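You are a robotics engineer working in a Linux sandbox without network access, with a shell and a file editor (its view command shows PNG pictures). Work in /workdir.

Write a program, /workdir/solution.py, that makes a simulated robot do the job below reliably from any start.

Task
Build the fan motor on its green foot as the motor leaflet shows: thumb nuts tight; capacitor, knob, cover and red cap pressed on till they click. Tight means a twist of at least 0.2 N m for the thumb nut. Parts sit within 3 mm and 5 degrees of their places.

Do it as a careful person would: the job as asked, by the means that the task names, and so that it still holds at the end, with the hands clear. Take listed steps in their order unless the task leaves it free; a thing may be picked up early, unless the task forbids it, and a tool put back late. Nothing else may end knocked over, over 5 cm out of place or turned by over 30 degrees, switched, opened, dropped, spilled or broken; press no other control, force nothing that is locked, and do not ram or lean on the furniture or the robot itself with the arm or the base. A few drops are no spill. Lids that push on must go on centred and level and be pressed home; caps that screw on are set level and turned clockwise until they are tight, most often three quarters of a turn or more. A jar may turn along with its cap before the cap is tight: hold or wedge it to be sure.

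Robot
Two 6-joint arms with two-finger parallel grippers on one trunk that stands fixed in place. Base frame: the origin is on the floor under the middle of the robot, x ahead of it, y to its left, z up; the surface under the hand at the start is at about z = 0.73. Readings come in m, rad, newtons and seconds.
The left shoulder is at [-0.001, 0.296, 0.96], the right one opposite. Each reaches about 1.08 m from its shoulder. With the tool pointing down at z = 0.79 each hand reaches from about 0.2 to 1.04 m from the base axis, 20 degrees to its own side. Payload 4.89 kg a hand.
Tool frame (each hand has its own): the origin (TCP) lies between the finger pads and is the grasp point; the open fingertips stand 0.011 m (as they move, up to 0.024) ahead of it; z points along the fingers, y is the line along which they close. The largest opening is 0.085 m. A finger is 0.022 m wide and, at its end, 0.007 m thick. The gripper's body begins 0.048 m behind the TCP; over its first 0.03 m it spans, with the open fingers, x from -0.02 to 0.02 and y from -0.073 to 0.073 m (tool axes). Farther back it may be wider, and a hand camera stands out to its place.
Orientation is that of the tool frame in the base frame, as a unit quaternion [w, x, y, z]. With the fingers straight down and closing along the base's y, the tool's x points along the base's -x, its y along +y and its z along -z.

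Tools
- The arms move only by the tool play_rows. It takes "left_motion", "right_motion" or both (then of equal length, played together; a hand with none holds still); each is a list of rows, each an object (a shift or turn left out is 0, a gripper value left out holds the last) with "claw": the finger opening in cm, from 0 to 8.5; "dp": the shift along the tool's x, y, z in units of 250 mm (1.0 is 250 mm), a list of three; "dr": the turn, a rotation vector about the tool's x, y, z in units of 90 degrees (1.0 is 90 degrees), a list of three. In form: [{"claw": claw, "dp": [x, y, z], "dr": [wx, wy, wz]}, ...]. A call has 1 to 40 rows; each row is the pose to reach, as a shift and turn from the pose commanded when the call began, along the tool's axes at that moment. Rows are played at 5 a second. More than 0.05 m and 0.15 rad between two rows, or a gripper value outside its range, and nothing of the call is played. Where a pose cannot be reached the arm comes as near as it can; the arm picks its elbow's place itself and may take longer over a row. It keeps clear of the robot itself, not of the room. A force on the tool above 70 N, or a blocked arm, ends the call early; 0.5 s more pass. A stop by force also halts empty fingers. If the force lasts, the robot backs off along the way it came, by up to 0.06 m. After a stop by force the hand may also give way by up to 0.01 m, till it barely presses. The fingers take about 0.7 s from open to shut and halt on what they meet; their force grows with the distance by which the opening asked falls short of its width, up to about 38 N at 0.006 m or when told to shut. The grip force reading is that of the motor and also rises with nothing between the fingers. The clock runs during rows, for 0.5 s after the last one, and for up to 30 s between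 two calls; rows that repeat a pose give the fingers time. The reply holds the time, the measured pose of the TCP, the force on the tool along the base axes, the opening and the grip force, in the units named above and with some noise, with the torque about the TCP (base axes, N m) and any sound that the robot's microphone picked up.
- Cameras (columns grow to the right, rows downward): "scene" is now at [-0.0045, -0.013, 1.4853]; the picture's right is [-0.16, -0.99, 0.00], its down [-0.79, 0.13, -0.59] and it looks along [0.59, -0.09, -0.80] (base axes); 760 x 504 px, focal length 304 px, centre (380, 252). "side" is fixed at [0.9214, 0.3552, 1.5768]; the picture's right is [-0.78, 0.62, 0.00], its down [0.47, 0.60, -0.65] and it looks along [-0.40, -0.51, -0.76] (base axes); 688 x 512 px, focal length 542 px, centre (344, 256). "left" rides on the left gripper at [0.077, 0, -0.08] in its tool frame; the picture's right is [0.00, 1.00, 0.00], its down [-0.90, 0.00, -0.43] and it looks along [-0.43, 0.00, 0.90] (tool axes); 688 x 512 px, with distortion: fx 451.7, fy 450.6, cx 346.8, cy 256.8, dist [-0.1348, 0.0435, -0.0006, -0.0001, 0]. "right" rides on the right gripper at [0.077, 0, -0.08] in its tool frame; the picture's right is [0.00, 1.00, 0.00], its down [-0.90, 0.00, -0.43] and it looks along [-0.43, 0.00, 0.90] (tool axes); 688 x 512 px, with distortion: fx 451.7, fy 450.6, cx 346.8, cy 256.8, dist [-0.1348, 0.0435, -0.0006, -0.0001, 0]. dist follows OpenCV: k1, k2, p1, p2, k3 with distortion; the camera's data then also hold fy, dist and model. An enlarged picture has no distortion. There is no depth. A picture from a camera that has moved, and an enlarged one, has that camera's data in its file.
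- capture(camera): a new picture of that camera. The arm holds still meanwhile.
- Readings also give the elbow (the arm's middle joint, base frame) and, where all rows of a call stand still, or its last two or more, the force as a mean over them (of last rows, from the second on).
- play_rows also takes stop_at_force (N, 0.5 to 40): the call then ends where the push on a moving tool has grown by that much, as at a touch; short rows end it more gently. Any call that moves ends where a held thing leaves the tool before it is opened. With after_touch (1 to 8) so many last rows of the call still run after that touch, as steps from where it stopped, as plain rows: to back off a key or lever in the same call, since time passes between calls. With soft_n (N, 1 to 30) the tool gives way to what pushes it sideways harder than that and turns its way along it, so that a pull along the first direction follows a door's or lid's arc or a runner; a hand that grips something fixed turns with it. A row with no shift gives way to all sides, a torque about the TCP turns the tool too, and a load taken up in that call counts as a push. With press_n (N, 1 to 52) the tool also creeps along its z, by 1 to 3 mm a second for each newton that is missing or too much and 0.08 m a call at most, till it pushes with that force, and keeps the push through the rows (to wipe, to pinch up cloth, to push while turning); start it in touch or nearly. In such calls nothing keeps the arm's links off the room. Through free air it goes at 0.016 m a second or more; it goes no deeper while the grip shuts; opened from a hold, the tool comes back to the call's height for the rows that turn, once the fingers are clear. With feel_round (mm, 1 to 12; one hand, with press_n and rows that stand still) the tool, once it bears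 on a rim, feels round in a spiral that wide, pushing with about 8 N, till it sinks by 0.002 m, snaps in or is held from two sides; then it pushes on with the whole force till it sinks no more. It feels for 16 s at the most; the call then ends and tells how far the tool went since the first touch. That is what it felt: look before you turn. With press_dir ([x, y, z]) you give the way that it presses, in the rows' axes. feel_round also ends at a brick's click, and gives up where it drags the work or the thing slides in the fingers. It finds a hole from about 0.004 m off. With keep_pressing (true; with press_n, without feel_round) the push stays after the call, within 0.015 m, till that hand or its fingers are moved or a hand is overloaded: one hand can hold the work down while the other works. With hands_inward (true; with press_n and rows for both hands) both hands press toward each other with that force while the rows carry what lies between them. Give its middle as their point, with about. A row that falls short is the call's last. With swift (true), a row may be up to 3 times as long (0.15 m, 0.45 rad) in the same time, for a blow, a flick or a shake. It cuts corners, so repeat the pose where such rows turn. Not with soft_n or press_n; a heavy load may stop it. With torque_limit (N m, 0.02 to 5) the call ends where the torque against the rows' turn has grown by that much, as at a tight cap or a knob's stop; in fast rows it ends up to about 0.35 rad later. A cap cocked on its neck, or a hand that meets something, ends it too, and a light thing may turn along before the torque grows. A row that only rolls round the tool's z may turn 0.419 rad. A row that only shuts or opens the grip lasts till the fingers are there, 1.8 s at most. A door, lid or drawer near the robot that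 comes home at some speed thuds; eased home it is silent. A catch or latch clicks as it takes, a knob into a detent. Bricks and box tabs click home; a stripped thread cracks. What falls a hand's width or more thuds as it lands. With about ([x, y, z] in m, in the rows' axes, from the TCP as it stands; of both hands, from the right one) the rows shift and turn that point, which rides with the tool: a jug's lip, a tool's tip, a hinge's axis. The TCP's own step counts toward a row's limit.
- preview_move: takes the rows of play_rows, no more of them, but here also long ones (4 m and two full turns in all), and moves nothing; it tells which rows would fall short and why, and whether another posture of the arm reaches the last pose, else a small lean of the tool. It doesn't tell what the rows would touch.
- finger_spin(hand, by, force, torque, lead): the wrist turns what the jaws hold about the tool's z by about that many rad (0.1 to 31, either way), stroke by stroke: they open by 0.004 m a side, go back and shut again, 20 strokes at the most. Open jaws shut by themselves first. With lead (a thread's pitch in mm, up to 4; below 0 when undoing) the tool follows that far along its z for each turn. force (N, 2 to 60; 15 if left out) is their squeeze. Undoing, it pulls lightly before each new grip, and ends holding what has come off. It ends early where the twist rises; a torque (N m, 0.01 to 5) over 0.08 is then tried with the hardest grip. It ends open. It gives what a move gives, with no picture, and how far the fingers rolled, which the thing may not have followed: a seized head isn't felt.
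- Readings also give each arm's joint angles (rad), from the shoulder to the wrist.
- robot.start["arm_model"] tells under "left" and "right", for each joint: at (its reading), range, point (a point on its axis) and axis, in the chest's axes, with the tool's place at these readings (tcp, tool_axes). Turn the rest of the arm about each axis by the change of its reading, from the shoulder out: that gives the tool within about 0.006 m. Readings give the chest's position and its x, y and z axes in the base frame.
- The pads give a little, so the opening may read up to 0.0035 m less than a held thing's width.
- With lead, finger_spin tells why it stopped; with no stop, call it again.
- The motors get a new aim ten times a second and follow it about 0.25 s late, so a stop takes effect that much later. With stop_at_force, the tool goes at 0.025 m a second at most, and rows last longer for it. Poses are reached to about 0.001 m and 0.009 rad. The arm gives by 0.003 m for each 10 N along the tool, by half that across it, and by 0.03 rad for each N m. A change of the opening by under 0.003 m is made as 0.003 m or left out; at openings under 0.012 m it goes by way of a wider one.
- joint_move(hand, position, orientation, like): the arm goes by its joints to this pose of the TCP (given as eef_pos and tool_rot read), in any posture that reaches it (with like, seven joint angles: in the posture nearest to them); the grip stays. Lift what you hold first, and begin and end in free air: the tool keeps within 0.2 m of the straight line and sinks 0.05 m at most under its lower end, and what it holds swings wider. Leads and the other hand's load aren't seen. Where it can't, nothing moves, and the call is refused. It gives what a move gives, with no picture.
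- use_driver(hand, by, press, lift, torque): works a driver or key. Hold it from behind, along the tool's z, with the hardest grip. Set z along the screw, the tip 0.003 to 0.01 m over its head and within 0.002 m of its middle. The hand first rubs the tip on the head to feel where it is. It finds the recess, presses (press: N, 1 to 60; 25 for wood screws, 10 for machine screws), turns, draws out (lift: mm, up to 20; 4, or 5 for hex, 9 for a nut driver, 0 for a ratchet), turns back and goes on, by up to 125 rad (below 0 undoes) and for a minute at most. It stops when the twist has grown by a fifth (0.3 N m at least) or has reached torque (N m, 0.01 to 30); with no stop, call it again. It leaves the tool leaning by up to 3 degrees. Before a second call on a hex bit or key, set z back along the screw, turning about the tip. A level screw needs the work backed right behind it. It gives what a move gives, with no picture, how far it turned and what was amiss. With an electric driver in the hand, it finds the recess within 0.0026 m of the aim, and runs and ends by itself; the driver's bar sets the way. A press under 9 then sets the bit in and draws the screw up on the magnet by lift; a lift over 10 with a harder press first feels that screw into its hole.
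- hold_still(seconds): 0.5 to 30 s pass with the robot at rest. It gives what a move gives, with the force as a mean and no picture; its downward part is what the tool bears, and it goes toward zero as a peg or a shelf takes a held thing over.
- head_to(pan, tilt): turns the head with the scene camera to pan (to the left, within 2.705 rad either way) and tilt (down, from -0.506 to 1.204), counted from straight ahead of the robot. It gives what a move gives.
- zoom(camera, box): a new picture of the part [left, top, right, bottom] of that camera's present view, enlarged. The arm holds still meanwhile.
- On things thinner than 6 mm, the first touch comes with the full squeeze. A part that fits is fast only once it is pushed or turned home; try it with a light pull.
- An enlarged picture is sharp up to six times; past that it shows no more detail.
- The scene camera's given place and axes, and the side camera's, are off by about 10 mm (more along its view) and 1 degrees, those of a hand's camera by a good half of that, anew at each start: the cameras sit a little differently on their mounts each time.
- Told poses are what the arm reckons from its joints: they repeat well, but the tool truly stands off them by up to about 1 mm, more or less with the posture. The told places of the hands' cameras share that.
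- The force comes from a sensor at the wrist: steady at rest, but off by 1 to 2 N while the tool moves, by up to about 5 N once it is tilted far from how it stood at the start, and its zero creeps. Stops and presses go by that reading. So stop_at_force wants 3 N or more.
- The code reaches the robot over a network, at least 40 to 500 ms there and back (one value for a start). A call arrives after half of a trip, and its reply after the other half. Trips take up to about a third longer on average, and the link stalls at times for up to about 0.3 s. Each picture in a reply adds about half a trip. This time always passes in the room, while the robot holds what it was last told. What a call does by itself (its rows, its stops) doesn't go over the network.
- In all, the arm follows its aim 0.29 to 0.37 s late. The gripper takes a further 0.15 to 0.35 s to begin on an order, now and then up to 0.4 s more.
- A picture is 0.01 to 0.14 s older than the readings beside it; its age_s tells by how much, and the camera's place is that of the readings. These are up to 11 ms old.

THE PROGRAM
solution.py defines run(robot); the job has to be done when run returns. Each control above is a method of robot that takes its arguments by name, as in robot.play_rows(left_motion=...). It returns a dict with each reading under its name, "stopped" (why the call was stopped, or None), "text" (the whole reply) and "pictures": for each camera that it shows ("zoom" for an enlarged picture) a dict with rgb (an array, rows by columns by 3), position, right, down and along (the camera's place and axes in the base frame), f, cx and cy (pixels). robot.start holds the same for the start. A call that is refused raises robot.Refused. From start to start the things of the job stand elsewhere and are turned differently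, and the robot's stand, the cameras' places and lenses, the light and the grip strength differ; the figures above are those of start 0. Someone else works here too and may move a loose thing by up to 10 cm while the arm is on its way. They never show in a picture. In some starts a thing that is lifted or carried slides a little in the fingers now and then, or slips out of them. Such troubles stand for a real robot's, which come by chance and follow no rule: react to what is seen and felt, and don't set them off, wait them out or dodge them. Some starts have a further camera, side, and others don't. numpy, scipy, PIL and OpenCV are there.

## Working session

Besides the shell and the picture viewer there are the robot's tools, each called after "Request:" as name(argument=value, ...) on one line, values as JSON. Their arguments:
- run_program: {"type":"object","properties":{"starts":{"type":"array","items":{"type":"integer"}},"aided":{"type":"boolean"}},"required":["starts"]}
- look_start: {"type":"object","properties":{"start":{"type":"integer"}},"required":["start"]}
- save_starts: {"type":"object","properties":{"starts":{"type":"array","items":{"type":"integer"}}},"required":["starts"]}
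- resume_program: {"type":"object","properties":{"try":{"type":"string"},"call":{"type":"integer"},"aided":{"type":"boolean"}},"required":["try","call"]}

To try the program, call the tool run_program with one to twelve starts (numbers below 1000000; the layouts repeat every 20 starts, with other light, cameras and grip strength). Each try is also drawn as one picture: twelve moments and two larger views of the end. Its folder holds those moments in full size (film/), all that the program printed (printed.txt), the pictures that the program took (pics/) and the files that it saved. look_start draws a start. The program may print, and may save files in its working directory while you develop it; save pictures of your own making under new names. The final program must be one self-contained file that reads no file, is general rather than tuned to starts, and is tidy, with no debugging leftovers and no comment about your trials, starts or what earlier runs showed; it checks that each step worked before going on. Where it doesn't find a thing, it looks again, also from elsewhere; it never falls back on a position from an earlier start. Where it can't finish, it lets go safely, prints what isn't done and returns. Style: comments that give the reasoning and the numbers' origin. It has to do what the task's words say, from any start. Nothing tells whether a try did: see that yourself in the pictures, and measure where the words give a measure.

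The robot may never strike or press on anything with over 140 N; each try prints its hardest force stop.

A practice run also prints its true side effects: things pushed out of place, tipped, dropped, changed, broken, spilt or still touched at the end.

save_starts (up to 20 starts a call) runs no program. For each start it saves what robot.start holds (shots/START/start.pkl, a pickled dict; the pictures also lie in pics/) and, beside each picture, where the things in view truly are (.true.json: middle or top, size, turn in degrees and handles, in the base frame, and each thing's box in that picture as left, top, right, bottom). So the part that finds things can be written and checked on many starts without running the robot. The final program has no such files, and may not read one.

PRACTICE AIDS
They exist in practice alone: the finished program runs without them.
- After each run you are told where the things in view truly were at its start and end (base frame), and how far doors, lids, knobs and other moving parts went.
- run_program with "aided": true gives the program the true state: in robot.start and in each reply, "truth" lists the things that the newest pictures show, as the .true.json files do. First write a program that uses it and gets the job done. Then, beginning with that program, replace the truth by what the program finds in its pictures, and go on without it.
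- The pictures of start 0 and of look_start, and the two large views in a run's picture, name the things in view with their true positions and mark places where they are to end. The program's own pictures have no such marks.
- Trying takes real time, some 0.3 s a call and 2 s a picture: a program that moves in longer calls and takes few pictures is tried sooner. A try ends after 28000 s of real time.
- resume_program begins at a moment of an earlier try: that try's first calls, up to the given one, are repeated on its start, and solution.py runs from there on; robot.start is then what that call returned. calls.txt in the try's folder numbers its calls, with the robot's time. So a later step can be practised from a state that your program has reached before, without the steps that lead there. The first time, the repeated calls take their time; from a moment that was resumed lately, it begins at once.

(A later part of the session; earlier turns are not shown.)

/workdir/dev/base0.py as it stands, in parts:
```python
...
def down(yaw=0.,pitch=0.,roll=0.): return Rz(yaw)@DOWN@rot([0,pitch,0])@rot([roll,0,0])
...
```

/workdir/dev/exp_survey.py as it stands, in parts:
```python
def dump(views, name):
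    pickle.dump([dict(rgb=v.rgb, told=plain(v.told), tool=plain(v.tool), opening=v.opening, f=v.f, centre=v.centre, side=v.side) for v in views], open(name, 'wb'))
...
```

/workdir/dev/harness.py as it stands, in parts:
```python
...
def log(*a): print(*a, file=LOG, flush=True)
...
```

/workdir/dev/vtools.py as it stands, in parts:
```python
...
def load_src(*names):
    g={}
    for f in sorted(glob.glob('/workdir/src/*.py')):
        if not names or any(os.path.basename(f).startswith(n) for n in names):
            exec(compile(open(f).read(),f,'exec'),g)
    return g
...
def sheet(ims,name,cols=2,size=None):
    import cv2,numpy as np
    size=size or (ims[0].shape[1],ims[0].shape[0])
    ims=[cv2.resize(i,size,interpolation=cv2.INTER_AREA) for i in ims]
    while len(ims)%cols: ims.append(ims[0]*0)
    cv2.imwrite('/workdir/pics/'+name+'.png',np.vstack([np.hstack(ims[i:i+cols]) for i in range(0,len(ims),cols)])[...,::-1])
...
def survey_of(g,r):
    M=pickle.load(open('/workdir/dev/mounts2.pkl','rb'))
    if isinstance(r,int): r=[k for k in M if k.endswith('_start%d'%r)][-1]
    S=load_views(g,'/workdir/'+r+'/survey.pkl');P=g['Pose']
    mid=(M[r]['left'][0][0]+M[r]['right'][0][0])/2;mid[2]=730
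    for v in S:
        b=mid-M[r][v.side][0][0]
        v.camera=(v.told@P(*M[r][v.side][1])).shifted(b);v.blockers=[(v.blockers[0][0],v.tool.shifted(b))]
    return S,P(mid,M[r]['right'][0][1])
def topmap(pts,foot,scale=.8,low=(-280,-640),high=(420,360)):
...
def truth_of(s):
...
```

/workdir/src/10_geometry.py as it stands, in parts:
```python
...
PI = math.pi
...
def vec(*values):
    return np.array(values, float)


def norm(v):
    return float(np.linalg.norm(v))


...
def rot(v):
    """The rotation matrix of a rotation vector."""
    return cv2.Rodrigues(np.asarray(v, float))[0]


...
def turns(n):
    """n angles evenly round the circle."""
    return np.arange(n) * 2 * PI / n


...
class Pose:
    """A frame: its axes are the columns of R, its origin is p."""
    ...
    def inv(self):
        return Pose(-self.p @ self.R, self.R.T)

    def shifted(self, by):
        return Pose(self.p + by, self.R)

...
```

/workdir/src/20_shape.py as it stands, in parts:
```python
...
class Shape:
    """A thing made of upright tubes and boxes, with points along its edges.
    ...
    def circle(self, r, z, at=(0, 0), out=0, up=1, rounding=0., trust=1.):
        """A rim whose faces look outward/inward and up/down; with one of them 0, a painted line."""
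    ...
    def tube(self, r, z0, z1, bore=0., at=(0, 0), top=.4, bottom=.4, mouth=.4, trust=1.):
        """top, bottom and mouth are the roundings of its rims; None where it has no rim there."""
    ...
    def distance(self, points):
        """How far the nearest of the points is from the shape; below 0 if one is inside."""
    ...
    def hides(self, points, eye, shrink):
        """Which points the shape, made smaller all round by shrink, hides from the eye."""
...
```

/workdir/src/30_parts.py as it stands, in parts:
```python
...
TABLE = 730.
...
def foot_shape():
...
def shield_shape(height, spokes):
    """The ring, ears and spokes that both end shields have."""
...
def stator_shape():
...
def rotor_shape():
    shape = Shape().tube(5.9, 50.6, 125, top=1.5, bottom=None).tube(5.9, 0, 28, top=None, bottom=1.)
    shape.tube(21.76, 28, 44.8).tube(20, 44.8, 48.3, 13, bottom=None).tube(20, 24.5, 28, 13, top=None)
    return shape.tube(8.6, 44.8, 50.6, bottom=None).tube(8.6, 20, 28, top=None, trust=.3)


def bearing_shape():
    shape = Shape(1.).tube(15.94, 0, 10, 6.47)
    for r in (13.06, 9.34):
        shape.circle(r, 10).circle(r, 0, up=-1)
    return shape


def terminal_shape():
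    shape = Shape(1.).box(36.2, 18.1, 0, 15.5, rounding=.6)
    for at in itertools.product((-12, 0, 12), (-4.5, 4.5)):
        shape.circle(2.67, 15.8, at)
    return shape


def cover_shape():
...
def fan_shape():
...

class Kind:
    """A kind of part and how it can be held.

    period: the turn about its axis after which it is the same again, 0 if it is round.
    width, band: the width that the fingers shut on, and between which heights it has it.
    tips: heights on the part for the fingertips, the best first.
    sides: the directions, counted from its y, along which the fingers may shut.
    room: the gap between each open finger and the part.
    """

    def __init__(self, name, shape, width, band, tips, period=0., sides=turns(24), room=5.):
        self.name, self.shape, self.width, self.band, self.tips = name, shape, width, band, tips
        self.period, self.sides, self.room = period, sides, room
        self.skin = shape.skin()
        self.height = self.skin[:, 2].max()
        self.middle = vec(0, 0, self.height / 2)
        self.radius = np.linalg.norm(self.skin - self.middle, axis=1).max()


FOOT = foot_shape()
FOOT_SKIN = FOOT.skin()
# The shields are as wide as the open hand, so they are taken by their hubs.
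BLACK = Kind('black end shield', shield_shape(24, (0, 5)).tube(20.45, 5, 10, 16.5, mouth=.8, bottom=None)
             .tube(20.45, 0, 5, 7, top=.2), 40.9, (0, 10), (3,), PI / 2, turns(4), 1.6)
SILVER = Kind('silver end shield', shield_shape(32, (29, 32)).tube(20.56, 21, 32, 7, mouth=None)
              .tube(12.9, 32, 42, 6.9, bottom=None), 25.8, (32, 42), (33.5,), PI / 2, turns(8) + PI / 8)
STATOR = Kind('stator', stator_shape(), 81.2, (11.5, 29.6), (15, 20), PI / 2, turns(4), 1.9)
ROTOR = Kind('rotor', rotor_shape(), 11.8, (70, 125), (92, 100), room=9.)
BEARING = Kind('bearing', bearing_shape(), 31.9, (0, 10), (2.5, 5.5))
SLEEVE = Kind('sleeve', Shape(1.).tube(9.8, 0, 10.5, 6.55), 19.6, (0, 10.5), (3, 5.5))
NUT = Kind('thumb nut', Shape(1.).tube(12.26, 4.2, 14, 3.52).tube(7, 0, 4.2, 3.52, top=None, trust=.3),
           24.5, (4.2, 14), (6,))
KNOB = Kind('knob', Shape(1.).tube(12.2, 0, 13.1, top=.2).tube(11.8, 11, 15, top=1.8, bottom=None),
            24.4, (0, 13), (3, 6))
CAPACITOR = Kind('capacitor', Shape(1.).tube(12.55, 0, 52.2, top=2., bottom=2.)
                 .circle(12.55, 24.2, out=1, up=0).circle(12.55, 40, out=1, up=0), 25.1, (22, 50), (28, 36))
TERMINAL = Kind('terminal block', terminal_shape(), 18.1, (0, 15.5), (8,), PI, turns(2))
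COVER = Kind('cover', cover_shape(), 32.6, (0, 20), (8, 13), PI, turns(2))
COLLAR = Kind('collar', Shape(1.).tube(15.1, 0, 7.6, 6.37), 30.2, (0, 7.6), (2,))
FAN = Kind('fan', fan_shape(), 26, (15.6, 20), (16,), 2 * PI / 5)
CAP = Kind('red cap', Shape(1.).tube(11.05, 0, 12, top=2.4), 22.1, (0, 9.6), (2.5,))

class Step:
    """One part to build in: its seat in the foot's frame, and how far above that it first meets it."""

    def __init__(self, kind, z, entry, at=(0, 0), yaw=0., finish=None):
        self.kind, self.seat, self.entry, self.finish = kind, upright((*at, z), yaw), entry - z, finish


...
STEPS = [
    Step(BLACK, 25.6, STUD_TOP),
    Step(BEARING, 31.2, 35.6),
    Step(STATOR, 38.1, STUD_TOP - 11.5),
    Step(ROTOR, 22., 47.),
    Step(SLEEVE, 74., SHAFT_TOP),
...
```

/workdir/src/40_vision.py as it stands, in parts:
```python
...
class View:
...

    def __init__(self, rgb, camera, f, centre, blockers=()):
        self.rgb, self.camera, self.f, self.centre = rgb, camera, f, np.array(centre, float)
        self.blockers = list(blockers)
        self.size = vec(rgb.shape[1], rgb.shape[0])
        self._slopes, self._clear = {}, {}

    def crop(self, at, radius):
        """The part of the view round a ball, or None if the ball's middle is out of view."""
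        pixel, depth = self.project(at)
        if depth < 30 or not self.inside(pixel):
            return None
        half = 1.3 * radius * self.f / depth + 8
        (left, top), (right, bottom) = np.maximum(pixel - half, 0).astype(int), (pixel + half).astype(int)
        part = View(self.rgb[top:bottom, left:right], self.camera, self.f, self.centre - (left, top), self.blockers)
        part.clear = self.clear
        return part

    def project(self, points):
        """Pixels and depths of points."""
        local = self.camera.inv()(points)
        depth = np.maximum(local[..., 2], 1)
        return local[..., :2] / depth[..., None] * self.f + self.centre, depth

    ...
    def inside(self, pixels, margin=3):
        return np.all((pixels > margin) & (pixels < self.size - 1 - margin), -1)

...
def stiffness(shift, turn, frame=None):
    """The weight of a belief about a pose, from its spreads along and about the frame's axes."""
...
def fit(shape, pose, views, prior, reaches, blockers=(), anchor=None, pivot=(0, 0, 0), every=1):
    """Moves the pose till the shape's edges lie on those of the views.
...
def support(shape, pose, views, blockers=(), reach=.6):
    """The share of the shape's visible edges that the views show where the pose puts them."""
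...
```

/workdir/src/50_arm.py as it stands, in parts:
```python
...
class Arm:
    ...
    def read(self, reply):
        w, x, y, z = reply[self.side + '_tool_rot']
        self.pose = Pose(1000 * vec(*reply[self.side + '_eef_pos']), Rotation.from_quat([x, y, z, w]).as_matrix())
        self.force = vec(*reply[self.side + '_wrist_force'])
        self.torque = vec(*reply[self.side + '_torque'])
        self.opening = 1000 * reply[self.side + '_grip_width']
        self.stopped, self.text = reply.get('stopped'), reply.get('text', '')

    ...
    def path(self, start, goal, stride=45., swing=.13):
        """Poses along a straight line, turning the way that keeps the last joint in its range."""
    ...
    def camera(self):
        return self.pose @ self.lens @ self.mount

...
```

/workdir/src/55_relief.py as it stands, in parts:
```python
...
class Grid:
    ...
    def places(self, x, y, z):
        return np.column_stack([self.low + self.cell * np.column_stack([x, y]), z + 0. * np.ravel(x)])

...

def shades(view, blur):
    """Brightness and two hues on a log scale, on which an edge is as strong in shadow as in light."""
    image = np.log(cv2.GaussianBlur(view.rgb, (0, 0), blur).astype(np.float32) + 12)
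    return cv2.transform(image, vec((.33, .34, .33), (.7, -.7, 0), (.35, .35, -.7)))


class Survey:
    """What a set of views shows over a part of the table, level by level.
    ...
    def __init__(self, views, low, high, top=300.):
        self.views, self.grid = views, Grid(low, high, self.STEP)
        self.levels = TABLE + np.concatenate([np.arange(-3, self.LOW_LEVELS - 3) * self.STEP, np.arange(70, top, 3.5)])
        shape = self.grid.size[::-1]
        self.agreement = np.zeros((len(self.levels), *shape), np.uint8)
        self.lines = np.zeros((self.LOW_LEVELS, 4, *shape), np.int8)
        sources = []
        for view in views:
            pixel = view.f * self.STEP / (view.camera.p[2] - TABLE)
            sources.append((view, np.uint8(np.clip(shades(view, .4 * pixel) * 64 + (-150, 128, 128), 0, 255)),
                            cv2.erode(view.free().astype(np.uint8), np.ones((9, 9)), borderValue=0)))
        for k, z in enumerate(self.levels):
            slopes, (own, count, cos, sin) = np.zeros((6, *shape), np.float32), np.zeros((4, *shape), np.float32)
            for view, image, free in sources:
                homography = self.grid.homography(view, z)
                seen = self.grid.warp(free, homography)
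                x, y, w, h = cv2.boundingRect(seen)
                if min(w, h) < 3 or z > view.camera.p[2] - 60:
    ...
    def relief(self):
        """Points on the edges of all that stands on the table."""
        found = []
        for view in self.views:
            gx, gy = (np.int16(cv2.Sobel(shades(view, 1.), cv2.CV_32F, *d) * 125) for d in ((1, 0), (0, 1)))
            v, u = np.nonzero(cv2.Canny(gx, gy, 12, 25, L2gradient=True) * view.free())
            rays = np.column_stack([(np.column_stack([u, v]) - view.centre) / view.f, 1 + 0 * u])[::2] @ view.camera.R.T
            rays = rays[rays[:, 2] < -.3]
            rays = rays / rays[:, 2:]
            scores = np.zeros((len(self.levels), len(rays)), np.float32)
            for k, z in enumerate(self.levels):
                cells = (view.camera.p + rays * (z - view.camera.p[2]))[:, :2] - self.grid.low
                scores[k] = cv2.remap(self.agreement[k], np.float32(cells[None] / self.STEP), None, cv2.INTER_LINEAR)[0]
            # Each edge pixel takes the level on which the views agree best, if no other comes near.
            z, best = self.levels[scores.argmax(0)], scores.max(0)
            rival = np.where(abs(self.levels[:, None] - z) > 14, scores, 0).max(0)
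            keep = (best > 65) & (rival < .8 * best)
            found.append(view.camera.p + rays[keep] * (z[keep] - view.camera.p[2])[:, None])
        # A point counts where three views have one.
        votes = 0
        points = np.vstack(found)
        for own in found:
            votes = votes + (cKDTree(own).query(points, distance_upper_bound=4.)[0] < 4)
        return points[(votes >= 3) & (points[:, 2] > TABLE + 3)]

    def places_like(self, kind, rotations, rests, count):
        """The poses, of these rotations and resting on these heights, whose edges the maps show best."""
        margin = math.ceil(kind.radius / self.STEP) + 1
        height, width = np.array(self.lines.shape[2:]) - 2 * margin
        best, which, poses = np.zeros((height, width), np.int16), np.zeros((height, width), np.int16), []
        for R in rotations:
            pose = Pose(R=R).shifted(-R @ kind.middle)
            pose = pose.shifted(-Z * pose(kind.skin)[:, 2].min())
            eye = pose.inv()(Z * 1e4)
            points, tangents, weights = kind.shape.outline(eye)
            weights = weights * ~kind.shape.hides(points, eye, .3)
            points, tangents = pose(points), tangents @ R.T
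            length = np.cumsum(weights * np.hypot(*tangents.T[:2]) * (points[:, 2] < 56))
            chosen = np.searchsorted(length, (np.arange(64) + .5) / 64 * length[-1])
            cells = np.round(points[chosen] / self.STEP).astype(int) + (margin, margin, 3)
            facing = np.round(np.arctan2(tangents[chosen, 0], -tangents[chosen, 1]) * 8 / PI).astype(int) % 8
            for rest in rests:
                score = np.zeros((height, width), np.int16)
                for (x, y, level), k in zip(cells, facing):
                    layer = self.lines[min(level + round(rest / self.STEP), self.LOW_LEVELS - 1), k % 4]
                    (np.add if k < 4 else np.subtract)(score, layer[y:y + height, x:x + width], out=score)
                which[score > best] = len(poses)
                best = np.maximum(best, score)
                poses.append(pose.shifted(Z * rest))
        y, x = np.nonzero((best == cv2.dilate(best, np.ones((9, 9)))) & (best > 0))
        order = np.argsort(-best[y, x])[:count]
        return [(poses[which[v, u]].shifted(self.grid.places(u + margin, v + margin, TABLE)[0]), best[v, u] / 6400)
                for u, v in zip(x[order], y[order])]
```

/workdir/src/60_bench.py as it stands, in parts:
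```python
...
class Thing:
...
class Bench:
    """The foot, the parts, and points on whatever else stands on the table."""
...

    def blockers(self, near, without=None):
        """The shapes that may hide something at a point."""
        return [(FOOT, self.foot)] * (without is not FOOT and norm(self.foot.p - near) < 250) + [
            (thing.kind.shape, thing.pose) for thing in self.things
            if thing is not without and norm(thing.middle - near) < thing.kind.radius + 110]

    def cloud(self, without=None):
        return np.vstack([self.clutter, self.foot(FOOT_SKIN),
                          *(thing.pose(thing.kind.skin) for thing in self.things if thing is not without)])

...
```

```bash
cd /workdir; python - <<'E'
import re
s=open('src/30_parts.py').read()
i=s.index('class Kind:');j=s.index('class Step:')
s=s[:i]+'''class Kind:
    """A kind of part and how it can be held.

    colour: its mean shades (see shades) less those of the table's wood.
    width, band: the width that the fingers shut on, and between which heights it has it.
    tips: heights on the part for the fingertips, the best first.
    period: the turn about its axis after which it is the same again, 0 if it is round.
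    sides: the directions, counted from its y, along which the fingers may shut.
    room: the gap between each open finger and the part.
    plain: it is the same upside down.
    """

    def __init__(self, name, shape, colour, width, band, tips, period=0., sides=turns(24), room=5., plain=False):
        self.name, self.shape, self.colour = name, shape, vec(*colour)
        self.width, self.band, self.tips = width, band, tips
        self.period, self.sides, self.room, self.plain = period, sides, room, plain
        self.skin = shape.skin()
        self.height = self.skin[:, 2].max()
        self.middle = vec(0, 0, self.height / 2)
        self.radius = np.linalg.norm(self.skin - self.middle, axis=1).max()
        self.flip = Pose(2 * self.middle, rot(X * PI))


FOOT = foot_shape()
FOOT_SKIN = FOOT.skin()
# The shields are as wide as the open hand, so they are taken by their hubs.
BLACK = Kind('black end shield', shield_shape(24, (0, 5)).tube(20.45, 5, 10, 16.5, mouth=.8, bottom=None)
             .tube(20.45, 0, 5, 7, top=.2), (-.85, -.05, -.13), 40.9, (0, 10), (3,), PI / 2, turns(4), 1.6)
SILVER = Kind('silver end shield', shield_shape(32, (29, 32)).tube(20.56, 21, 32, 7, mouth=None)
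              .tube(12.9, 32, 42, 6.9, bottom=None), (-.32, -.06, -.15), 25.8, (32, 42), (33.5,), PI / 2,
              turns(8) + PI / 8)
STATOR = Kind('stator', stator_shape(), (-.53, .07, .01), 81.2, (11.5, 29.6), (15, 20), PI / 2, turns(4), 1.9, True)
ROTOR = Kind('rotor', rotor_shape(), (-.33, -.06, -.14), 11.8, (70, 125), (92, 100), room=9.)
BEARING = Kind('bearing', bearing_shape(), (-.15, .03, -.09), 31.9, (0, 10), (2.5, 5.5), plain=True)
SLEEVE = Kind('sleeve', Shape(1.).tube(9.8, 0, 10.5, 6.55), (-.35, .05, .24), 19.6, (0, 10.5), (3, 5.5), plain=True)
NUT = Kind('thumb nut', Shape(1.).tube(12.26, 4.2, 14, 3.52).tube(7, 0, 4.2, 3.52, top=None, trust=.3),
           (-.3, .06, .29), 24.5, (4.2, 14), (6,))
KNOB = Kind('knob', Shape(1.).tube(12.2, 0, 13.1, top=.2).tube(11.8, 11, 15, top=1.8, bottom=None),
            (-.75, -.05, -.13), 24.4, (0, 13), (3, 6))
CAPACITOR = Kind('capacitor', Shape(1.).tube(12.55, 0, 52.2, top=2., bottom=2.).circle(12.55, 24.2, out=1, up=0)
                 .circle(12.55, 40, out=1, up=0), (.15, -.12, -.26), 25.1, (22, 50), (28, 36))
TERMINAL = Kind('terminal block', terminal_shape(), (.22, -.06, -.1), 18.1, (0, 15.5), (8,), PI, turns(2))
COVER = Kind('cover', cover_shape(), (0, .04, .42), 32.6, (0, 20), (8, 13), PI, turns(2))
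COLLAR = Kind('collar', Shape(1.).tube(15.1, 0, 7.6, 6.37), (.3, -.09, -.2), 30.2, (0, 7.6), (2,), plain=True)
FAN = Kind('fan', fan_shape(), (-.03, -.44, -.6), 26, (15.6, 20), (16,), 2 * PI / 5, plain=True)
CAP = Kind('red cap', Shape(1.).tube(11.05, 0, 12, top=2.4), (-.25, .39, .13), 22.1, (0, 9.6), (2.5,))


'''+s[j:]
open('src/30_parts.py','w').write(s)

s=open('src/55_relief.py').read()
s=s.replace('''def shades(view, blur):
    """Brightness and two hues on a log scale, on which an edge is as strong in shadow as in light."""
    image = np.log(cv2.GaussianBlur(view.rgb, (0, 0), blur).astype(np.float32) + 12)
    return cv2.transform(image, vec((.33, .34, .33), (.7, -.7, 0), (.35, .35, -.7)))
''','''def shades(rgb):
    """Brightness and two hues on a log scale, on which an edge is as strong in shadow as in light."""
    return np.log(rgb.astype(np.float32) + 12) @ np.float32([[.33, .7, .35], [.34, -.7, .35], [.33, 0, -.7]])


def colours_at(view, points):
    pixels = view.project(points)[0]
    u, v = np.round(pixels[view.inside(pixels)]).astype(int).T
    return shades(view.rgb[v, u])


def colour_of(kind, pose, views):
    """A part's shades less the wood's, from the darker half of the views: glare only ever brightens."""
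    skin, colours = kind.skin[::1 + len(kind.skin) // 200], []
    for view in views:
        seen = colours_at(view, pose(skin[~kind.shape.hides(skin, pose.inv()(view.camera.p), .3)]))
        if len(seen) > 10:
            colours.append(seen.mean(0) - view.arm.wood)
    return np.mean(sorted(colours, key=lambda c: c[0])[:(len(colours) + 1) // 2], 0) if colours else vec(9, 9, 9)


def colour_match(kind, pose, views):
    """Near 1 where the colour is the part's, near 0 where it isn't."""
    off = (colour_of(kind, pose, views) - kind.colour) / (vec(.35, .06, .09) + vec(0, .3, .4) * abs(kind.colour))
    return 1 / (1 + (off @ off) ** 2 / 4)
''')
s=s.replace("shades(view, .4 * pixel)","shades(cv2.GaussianBlur(view.rgb, (0, 0), .4 * pixel))")
s=s.replace('''            gx, gy = (np.int16(cv2.Sobel(shades(view, 1.), cv2.CV_32F, *d) * 125) for d in ((1, 0), (0, 1)))
''','''            image = shades(cv2.GaussianBlur(view.rgb, (0, 0), 1.))
            gx, gy = (np.int16(cv2.Sobel(image, cv2.CV_32F, *d) * 125) for d in ((1, 0), (0, 1)))
''')
s=s.replace('''    def places_like(self, kind, rotations, rests, count):
        """The poses, of these rotations and resting on these heights, whose edges the maps show best."""''','''    def places_like(self, kind, rotations, rests):
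        """Poses of these rotations, resting on these heights, whose edges the maps show; the best first."""''')
s=s.replace('''        order = np.argsort(-best[y, x])[:count]
        return [(poses[which[v, u]].shifted(self.grid.places(u + margin, v + margin, TABLE)[0]), best[v, u] / 6400)
                for u, v in zip(x[order], y[order])]
''','''        order = np.argsort(-best[y, x])[:150]
        return [poses[which[v, u]].shifted(self.grid.places(u + margin, v + margin, TABLE)[0])
                for u, v in zip(x[order], y[order])]

    def views_of(self, at, radius):
        """The nearest views of a ball, cut down to it."""
        crops = (view.crop(at, radius) for view in sorted(self.views, key=lambda view: norm(view.camera.p - at)))
        return list(itertools.islice(filter(None, crops), 6))

    def candidates(self, kind, odd, bench):
        """(merit, pose) of the likeliest places of a kind where the bench has nothing yet."""
        found = []
        for pose in self.places_like(kind, attitudes(kind, odd), (0, 5, 10, 16, 30) if odd else (0, 10)):
            middle = pose(kind.middle)
            if len(found) >= 12 or bench.taken(kind, pose):
                continue
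            views = self.views_of(middle, kind.radius + 8)
            if colour_match(kind, pose, views) < .12:
                continue
            blockers, merits = bench.blockers(middle), []
            for start in [pose] + [pose @ kind.flip] * (pose.tilt > .1 and not kind.plain):
                prior = stiffness(4., .25) if pose.tilt > .1 else standing(kind, 5., 1.5, .2)
                fitted = fit(kind.shape, start, views, prior, (4, 3, 2, 1.5, 1, 1), blockers, pivot=kind.middle, every=2)
                merits.append((support(kind.shape, fitted, views, blockers, 1.) * colour_match(kind, fitted, views), fitted))
            found.append(max(merits, key=lambda pair: pair[0]))
        return sorted(found, key=lambda pair: -pair[0])


def standing(kind, shift, rise, turn):
    """The belief that a part stands level, and is round or turned by about that much."""
    return stiffness((shift, shift, rise), (.005, .005, turn if kind.period else 1e-4))


def attitudes(kind, odd):
    """Rotations for a search, about 6 mm apart at the part's rim: those that it mostly has, or all the others."""
    def fine(angle, step=6.):
        return np.linspace(0, angle, max(1, round(angle * kind.radius / step)), endpoint=False)

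    if not odd:
        lying = [rot(Z * a) @ rot(Y * PI / 2) for a in fine(2 * PI, 5.)] if kind in (CAPACITOR, ROTOR) else []
        return [rot(Z * a) for a in fine(kind.period, 5.)] + lying
    step = 7. if kind.radius < 35 else 11. if kind is ROTOR else 20.
    tilts = np.append(fine(PI / 2, step)[1:], PI / 2)
    tilts = tilts if kind.plain else np.concatenate([tilts, PI - tilts[:-1], [PI]])
    return [rot(Z * a) @ rot(Y * tilt) @ rot(Z * spin) for tilt in tilts for spin in fine(kind.period, 1.5 * step)
            for a in (fine(2 * PI * math.sin(tilt) ** .5, step) / math.sin(tilt) ** .5 if tilt < 3 else fine(kind.period))]
''')
open('src/55_relief.py','w').write(s)

s=open('src/60_bench.py').read()
s=s.replace('''    def cloud(self''','''    def taken(self, kind, pose):
        """Whether a part there would be inside the foot or another part."""
        core = pose(kind.middle + .6 * (kind.skin[::1 + len(kind.skin) // 60] - kind.middle))
        return any(shape.distance(where.inv()(core)) < -.5 for shape, where in self.blockers(pose(kind.middle), reach=kind.radius))

    def identify(self, survey, wanted):
        """Finds the wanted parts in a survey, large before small, as they mostly lie before as they rarely do."""
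        wanted = list(wanted)
        for odd, least in ((False, .45), (True, .4)):
            for kind in sorted(set(wanted), key=lambda kind: -kind.radius):
                for merit, pose in survey.candidates(kind, odd, self):
                    if kind in wanted and merit > least * (.8 if kind is STATOR else 1) and not self.taken(kind, pose):
                        self.things.append(Thing(kind, pose))
                        self.things[-1].merit = merit
                        wanted.remove(kind)
                    elif merit > .25 and not self.taken(kind, pose): print('      rejected', kind.name, odd, round(merit, 2), (pose(kind.middle) - self.foot.p).round(), round(math.degrees(pose.tilt)))
        return wanted

    def cloud(self''')
s=s.replace('''    def blockers(self, near, without=None):
        """The shapes that may hide something at a point."""
        return [(FOOT, self.foot)] * (without is not FOOT and norm(self.foot.p - near) < 250) + [
            (thing.kind.shape, thing.pose) for thing in self.things
            if thing is not without and norm(thing.middle - near) < thing.kind.radius + 110]''','''    def blockers(self, near, without=None, reach=110.):
        """The shapes that may hide something at a point."""
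        return [(FOOT, self.foot)] * (without is not FOOT and norm(self.foot.p - near) < 160 + reach) + [
            (thing.kind.shape, thing.pose) for thing in self.things
            if thing is not without and norm(thing.middle - near) < thing.kind.radius + reach]''')
open('src/60_bench.py','w').write(s)
s=open('src/40_vision.py').read()
s=s.replace("part.clear = self.clear\n","part.clear, part.arm = self.clear, self.arm\n")
s=s.replace("centre, blockers=()):\n        self.rgb","centre, blockers=(), arm=None):\n        self.rgb").replace("self.blockers = list(blockers)","self.blockers, self.arm = list(blockers), arm")
s=s.replace("""self.centre - (left, top), self.blockers)
        part.clear, part.arm = self.clear, self.arm""","""self.centre - (left, top),
                    self.blockers, self.arm)
        part.clear = self.clear""")
open('src/40_vision.py','w').write(s)
s=open('dev/vtools.py').read()
s=s.replace("    return S,P(mid,M[r]['right'][0][1])","""    import types,numpy as np
    foot=P(mid,M[r]['right'][0][1]);gx,gy=np.meshgrid(np.arange(-200,200,5.),np.arange(-450,250,5.));pts=foot(np.column_stack([gx.ravel(),gy.ravel(),0*gx.ravel()]))
    for side in('left','right'):
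        V=[v for v in S if v.side==side];arm=types.SimpleNamespace(wood=np.median(np.vstack([g['colours_at'](v,pts) for v in V]),0))
        for v in V: v.arm=arm
    return S,foot""")
open('dev/vtools.py','w').write(s)
E
cat > dev/t13.py <<'E'
import sys;sys.path.insert(0,'dev')
from vtools import *
G=load_src();globals().update(G)
np.set_printoptions(precision=2,suppress=True,linewidth=200)
cols={}
for s in sys.argv[1:]:
    S,foot=survey_of(G,int(s));T=truth_of(int(s));t=time.time()
    sv=Survey(S,foot.p+(-290,-620,0),foot.p+(420,380,0));t1=time.time()
    b=Bench();b.foot=foot
    left=b.identify(sv,[st.kind for st in STEPS])
    print(s,'missing',[k.name for k in left],f'{t1-t:.0f}+{time.time()-t1:.0f}s',' '.join(f'{th.merit:.2f}' for th in b.things))
    for th in b.things:
        true=[x for x in T if x[0]==th.kind.name and norm(x[1]-th.middle)<9]
        cols.setdefault(th.kind.name,[]).append(colour_of(th.kind,th.pose,sv.views_of(th.middle,th.kind.radius+8)))
        tilt=math.degrees(th.pose.tilt)
        if (not true and th.kind not in(KNOB,COVER)) or (tilt>2 and abs(tilt-90)>2) or (true and abs(true[0][2]-tilt)>3): print('   ',th.kind.name,f'{th.merit:.2f}',th.middle,round(tilt),'TRUE',true)
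    pickle.dump((foot.p,foot.R,[(th.kind.name,th.pose.p,th.pose.R) for th in b.things],sv.relief()),open(f'dev/scene{s}.pkl','wb'))
for k,c in cols.items(): print(k,np.median(c,0),np.min(c,0),np.max(c,0))
E
python dev/t13.py 0 1 2 6 7 8 > /tmp/a.txt & python dev/t13.py 9 10 11 12 13 19 > /tmp/b.txt; wait; cat /tmp/a.txt /tmp/b.txt
```

```text
Traceback (most recent call last):
  File "/workdir/dev/t13.py", line 10, in <module>
    left=b.identify(sv,[st.kind for st in STEPS])
  File "/workdir/src/60_bench.py", line 41, in identify
    for merit, pose in survey.candidates(kind, odd, self):
                       ~~~~~~~~~~~~~~~~~^^^^^^^^^^^^^^^^^
  File "/workdir/src/55_relief.py", line 186, in candidates
    if len(found) >= 12 or bench.taken(kind, pose):
                           ~~~~~~~~~~~^^^^^^^^^^^^
  File "/workdir/src/60_bench.py", line 34, in taken
    return any(shape.distance(where.inv()(core)) < -.5 for shape, where in self.blockers(pose(kind.middle), reach=kind.radius))
                                                                           ~~~~~~~~~~~~~^^^^^^^^^^^^^^^^^^^^^^^^^^^^^^^^^^^^^^
  File "/workdir/src/60_bench.py", line 27, in blockers
    return [(FOOT, self.foot)] * (without is not FOOT and norm(self.foot.p - near) < 160 + reach) + [
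           ~~~~~~~~~~~~~~~~~~~~^~~~~~~~~~~~~~~~~~~~~~~~~~~~~~~~~~~~~~~~~~~~~~~~~~~~~~~~~~~~~~~~~~
TypeError: can't multiply sequence by non-int of type 'numpy.bool'
Traceback (most recent call last):
  File "/workdir/dev/t13.py", line 10, in <module>
    left=b.identify(sv,[st.kind for st in STEPS])
  File "/workdir/src/60_bench.py", line 41, in identify
    for merit, pose in survey.candidates(kind, odd, self):
                       ~~~~~~~~~~~~~~~~~^^^^^^^^^^^^^^^^^
  File "/workdir/src/55_relief.py", line 186, in candidates
    if len(found) >= 12 or bench.taken(kind, pose):
                           ~~~~~~~~~~~^^^^^^^^^^^^
  File "/workdir/src/60_bench.py", line 34, in taken
    return any(shape.distance(where.inv()(core)) < -.5 for shape, where in self.blockers(pose(kind.middle), reach=kind.radius))
                                                                           ~~~~~~~~~~~~~^^^^^^^^^^^^^^^^^^^^^^^^^^^^^^^^^^^^^^
  File "/workdir/src/60_bench.py", line 27, in blockers
    return [(FOOT, self.foot)] * (without is not FOOT and norm(self.foot.p - near) < 160 + reach) + [
           ~~~~~~~~~~~~~~~~~~~~^~~~~~~~~~~~~~~~~~~~~~~~~~~~~~~~~~~~~~~~~~~~~~~~~~~~~~~~~~~~~~~~~~
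TypeError: can't multiply sequence by non-int of type 'numpy.bool'
```

```bash
cd /workdir; sed -i 's/self.radius = np.linalg.norm(self.skin - self.middle, axis=1).max()/self.radius = float(np.linalg.norm(self.skin - self.middle, axis=1).max())/' src/30_parts.py; export OMP_NUM_THREADS=1; python dev/t13.py 0 1 2 6 7 8 > /tmp/a.txt & python dev/t13.py 9 10 11 12 13 19 > /tmp/b.txt; wait; cat /tmp/a.txt /tmp/b.txt | cut -c1-170
```

```text
      rejected rotor False 0.3 [-29. 182.  57.] 1
      rejected bearing False 0.28 [ 163. -365.    5.] 0
      rejected red cap False 0.26 [ 164. -366.    6.] 0
      rejected sleeve False 0.33 [-106. -436.    5.] 0
      rejected sleeve False 0.25 [ -72. -576.   15.] 0
      rejected red cap True 0.25 [ 164. -366.    5.] 173
      rejected sleeve True 0.39 [-106. -437.    5.] 16
      rejected sleeve True 0.3 [-176. -293.   12.] 83
      rejected sleeve True 0.3 [ -43. -218.    9.] 81
      rejected sleeve True 0.29 [ 240. -220.   19.] 114
0 missing ['sleeve', 'red cap'] 8+16s 0.60 0.66 0.69 0.57 0.46 0.79 0.77 0.70 0.78 0.74 0.74 0.72 0.64 0.63 0.61 0.56
      rejected rotor False 0.29 [-15. 140.  56.] 0
      rejected terminal block False 0.38 [ 131. -314.   12.] 0
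      rejected thumb nut False 0.35 [ -83. -239.   10.] 0
      rejected thumb nut False 0.26 [ -70. -165.   11.] 0
      rejected red cap False 0.38 [157.  -5.   7.] 0
      rejected thumb nut True 0.29 [ 207. -235.   27.] 87
1 missing [] 7+24s 0.64 0.68 0.69 0.56 0.51 0.65 0.77 0.77 0.74 0.74 0.59 0.68 0.67 0.63 0.64 0.79 0.45 0.53
    terminal block 0.79 [ 538.65 -223.75  744.18] 161 TRUE [('terminal block', array([ 539., -224.,  744.]), 20)]
    thumb nut 0.45 [ 414.89 -260.96  732.91] 101 TRUE []
    red cap 0.53 [566.83  85.17 734.78] 167 TRUE [('red cap', array([567.,  85., 736.]), 0)]
      rejected rotor False 0.29 [ -0. 259.  59.] 0
      rejected bearing False 0.42 [  87. -406.    8.] 0
      rejected collar False 0.27 [253.  48.  15.] 0
      rejected thumb nut False 0.29 [ 126. -245.    8.] 0
      rejected thumb nut False 0.26 [  19. -252.   11.] 0
      rejected thumb nut True 0.32 [ 127. -245.    9.] 50
2 missing ['thumb nut'] 8+17s 0.62 0.65 0.70 0.53 0.50 0.71 0.80 0.66 0.73 0.74 0.66 0.62 0.60 0.55 0.62 0.59 0.60
    bearing 0.60 [ 696.67 -365.28  741.05] 22 TRUE [('bearing', array([ 697., -365.,  741.]), 23)]
      rejected cover False 0.45 [ -30. -170.   17.] 0
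      rejected thumb nut False 0.43 [ -26. -448.    8.] 0
      rejected thumb nut True 0.38 [ -26. -448.   12.] 176
      rejected thumb nut True 0.28 [ -20. -151.    8.] 102
6 missing ['thumb nut'] 9+41s 0.62 0.67 0.72 0.53 0.43 0.77 0.72 0.74 0.71 0.77 0.66 0.63 0.56 0.46 0.69 0.60 0.84
    cover 0.84 [530.87 -80.65 747.38] 26 TRUE []
      rejected rotor False 0.27 [-52. 191.  63.] 0
      rejected bearing False 0.26 [  82. -179.    7.] 0
      rejected knob False 0.28 [-152. -381.   11.] 0
      rejected thumb nut False 0.28 [ 186. -430.    4.] 0
      rejected thumb nut False 0.27 [ 186. -427.    4.] 0
      rejected knob True 0.36 [ 212. -147.   24.] 108
      rejected knob True 0.33 [-79. 188.  27.] 109
      rejected knob True 0.31 [-148.   55.   15.] 37
      rejected knob True 0.28 [-54. 162.  25.] 106
      rejected knob True 0.28 [-151. -380.   16.] 156
      rejected knob True 0.26 [-59. 221.  25.] 75
7 missing ['knob'] 10+18s 0.63 0.69 0.71 0.57 0.50 0.62 0.81 0.76 0.74 0.70 0.67 0.67 0.66 0.65 0.66 0.71 0.49
    bearing 0.49 [ 591.5  -186.1   745.25] 21 TRUE [('bearing', array([ 592., -188.,  744.]), 38)]
      rejected rotor False 0.43 [185.  62.  24.] 88
      rejected terminal block False 0.26 [-236. -381.    4.] 0
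      rejected terminal block False 0.26 [-236. -341.    5.] 0
      rejected terminal block False 0.25 [-236. -345.    5.] 0
8 missing ['rotor'] 7+21s 0.69 0.72 0.56 0.49 0.63 0.81 0.74 0.78 0.70 0.78 0.68 0.68 0.68 0.66 0.64 0.64 0.46
    capacitor 0.81 [ 542.95 -279.93  748.75] 76 TRUE [('capacitor', array([ 543., -280.,  748.]), 77)]
rotor [-0.32 -0.06 -0.14] [-0.48 -0.06 -0.15] [-0.24 -0.05 -0.12]
silver end shield [-0.32 -0.06 -0.14] [-0.35 -0.07 -0.16] [-0.25 -0.06 -0.14]
fan [-0.07 -0.39 -0.54] [-0.11 -0.42 -0.58] [-0.02 -0.38 -0.53]
black end shield [-0.84 -0.05 -0.12] [-0.9  -0.06 -0.14] [-0.8  -0.04 -0.11]
stator [-0.52  0.08  0.02] [-0.58  0.03 -0.06] [-0.42  0.09  0.04]
cover [-0.2   0.06  0.5 ] [-0.31  0.03  0.33] [-0.07  0.08  0.55]
capacitor [ 0.14 -0.11 -0.25] [ 0.08 -0.12 -0.26] [ 0.22 -0.11 -0.23]
terminal block [ 0.26 -0.06 -0.09] [ 0.14 -0.07 -0.13] [ 0.29 -0.04 -0.04]
bearing [-0.15  0.03 -0.08] [-0.34  0.   -0.11] [ 0.12  0.05 -0.04]
collar [ 0.31 -0.08 -0.18] [ 0.28 -0.09 -0.22] [ 0.41 -0.07 -0.16]
knob [-0.62 -0.04 -0.12] [-0.75 -0.06 -0.13] [-0.46 -0.04 -0.09]
thumb nut [-0.37  0.06  0.3 ] [-0.55  0.02  0.16] [-0.13  0.09  0.35]
sleeve [-0.37  0.07  0.3 ] [-0.67  0.05  0.22] [-0.25  0.08  0.33]
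red cap [-0.29  0.32  0.09] [-0.42  0.3   0.05] [-0.11  0.43  0.15]
      rejected rotor False 0.27 [-47. 214.  58.] 1
      rejected thumb nut False 0.29 [  10. -171.   11.] 0
      rejected thumb nut False 0.27 [-196.  -54.    3.] 0
9 missing [] 8+17s 0.62 0.66 0.71 0.53 0.44 0.52 0.78 0.72 0.71 0.65 0.73 0.68 0.65 0.64 0.61 0.65 0.65 0.46
    thumb nut 0.46 [ 620.15 -183.71  741.37] 51 TRUE [('thumb nut', array([ 621., -183.,  741.]), 48)]
      rejected rotor False 0.3 [-23. 234.  59.] 0
10 missing [] 8+14s 0.63 0.67 0.68 0.55 0.44 0.61 0.81 0.66 0.70 0.49 0.76 0.72 0.67 0.62 0.60 0.56 0.68 0.48
    bearing 0.49 [ 631.51 -314.68  736.6 ] 0 TRUE [('bearing', array([ 631., -314.,  741.]), 24)]
      rejected thumb nut False 0.26 [-204. -249.    7.] 0
11 missing [] 8+14s 0.53 0.67 0.68 0.57 0.45 0.73 0.78 0.71 0.76 0.71 0.77 0.70 0.67 0.63 0.61 0.60 0.65 0.70
      rejected rotor False 0.42 [ -1. 149.  22.] 89
      rejected rotor False 0.33 [-23. 208.  57.] 0
      rejected sleeve False 0.27 [ -71. -576.   18.] 0
12 missing ['rotor'] 7+20s 0.69 0.70 0.55 0.49 0.80 0.69 0.68 0.76 0.73 0.76 0.66 0.66 0.65 0.64 0.62 0.62 0.65
    capacitor 0.69 [ 545.87 -468.    749.73] 107 TRUE [('capacitor', array([ 546., -467.,  749.]), 107)]
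      rejected rotor False 0.36 [225.  56.  12.] 101
      rejected rotor False 0.29 [245.  31.  23.] 90
13 missing ['rotor'] 9+22s 0.63 0.66 0.51 0.42 0.66 0.55 0.75 0.75 0.58 0.73 0.62 0.63 0.62 0.58 0.57 0.66 0.64
      rejected rotor False 0.31 [-29. 194.  57.] 0
19 missing ['thumb nut'] 8+17s 0.67 0.68 0.74 0.54 0.54 0.56 0.77 0.74 0.71 0.55 0.72 0.62 0.63 0.61 0.57 0.55 0.64
rotor [-0.33 -0.05 -0.13] [-0.43 -0.07 -0.16] [-0.24 -0.04 -0.12]
silver end shield [-0.3  -0.06 -0.15] [-0.37 -0.07 -0.16] [-0.27 -0.05 -0.13]
fan [-0.07 -0.37 -0.53] [-0.18 -0.42 -0.59] [-0.02 -0.37 -0.52]
black end shield [-0.81 -0.05 -0.13] [-0.84 -0.05 -0.14] [-0.74 -0.03 -0.11]
stator [-0.51  0.09  0.03] [-0.59  0.08  0.01] [-0.4   0.11  0.05]
cover [-0.25  0.06  0.45] [-0.3   0.04  0.34] [-0.05  0.07  0.52]
capacitor [-0.02 -0.1  -0.23] [-0.22 -0.12 -0.25] [ 0.17 -0.09 -0.21]
terminal block [ 0.28 -0.06 -0.11] [ 0.2  -0.06 -0.13] [ 0.36 -0.05 -0.07]
bearing [-0.13  0.01 -0.1 ] [-0.35 -0.02 -0.14] [ 0.1   0.05 -0.04]
collar [ 0.3  -0.08 -0.2 ] [ 0.27 -0.1  -0.21] [ 0.33 -0.07 -0.16]
knob [-0.54 -0.04 -0.11] [-0.68 -0.05 -0.13] [-0.46 -0.03 -0.1 ]
thumb nut [-0.32  0.06  0.31] [-0.6   0.01  0.15] [-0.02  0.09  0.36]
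red cap [-0.2   0.38  0.13] [-0.3   0.32  0.09] [-0.07  0.44  0.16]
sleeve [-0.33  0.05  0.25] [-0.5  -0.01  0.1 ] [-0.21  0.07  0.28]
```

```bash
cd /workdir; cat > dev/t14.py <<'E'
import sys;sys.path.insert(0,'dev')
from vtools import *
G=load_src();globals().update(G)
np.set_printoptions(precision=2,suppress=True,linewidth=200)
ims=[]
for s,kind,at in ((0,SLEEVE,(454,-495,735)),(0,CAP,(724,-425,736)),(6,NUT,(534,-358,737)),(7,KNOB,(358,-390,738)),(19,NUT,(421,-526,737)),(2,NUT,(734,-205,740)),(1,NUT,(340,-80,742)),(8,ROTOR,(594,152,751)),(13,ROTOR,(869,180,767)),(10,BEARING,(631,-314,741))):
    S,foot=survey_of(G,s);at=vec(*at)
    V=[w for w in (v.crop(at,kind.radius+8) for v in sorted(S,key=lambda v:norm(v.camera.p-at))) if w][:8]
    p=fit(kind.shape,Pose(at-kind.middle),V[:6],standing(kind,4,1.5,.2),(3,2,1,1),pivot=kind.middle)
    print(s,kind.name,len(V),round(support(kind.shape,p,V[:6],reach=1.),2),colour_of(kind,p,V[:6]),kind.colour,round(colour_match(kind,p,V[:6]),2))
    ims+=[v.rgb for v in V]+[V[0].rgb*0]*(8-len(V))
sheet(ims,'t',8,(150,150))
E
python dev/t14.py
```

```text
0 sleeve 8 0.72 [-0.07 -0.    0.05] [-0.35  0.05  0.24] 0.45
0 red cap 8 0.69 [-0.29  0.17 -0.01] [-0.25  0.39  0.13] 0.38
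6 thumb nut 8 0.65 [0.03 0.01 0.22] [-0.3   0.06  0.29] 0.69
7 knob 6 0.31 [-0.49 -0.03 -0.08] [-0.75 -0.05 -0.13] 0.89
19 thumb nut 8 0.66 [ 0.13 -0.03  0.06] [-0.3   0.06  0.29] 0.19
2 thumb nut 8 0.31 [-0.43  0.09  0.3 ] [-0.3   0.06  0.29] 0.98
1 thumb nut 8 0.21 [-0.48  0.05  0.22] [-0.3   0.06  0.29] 0.96
8 rotor 8 0.09 [-0.42 -0.05 -0.11] [-0.33 -0.06 -0.14] 1.0
13 rotor 8 0.1 [-0.35 -0.08 -0.19] [-0.33 -0.06 -0.14] 0.99
10 bearing 8 0.5 [-0.14  0.04 -0.05] [-0.15  0.03 -0.09] 1.0
```

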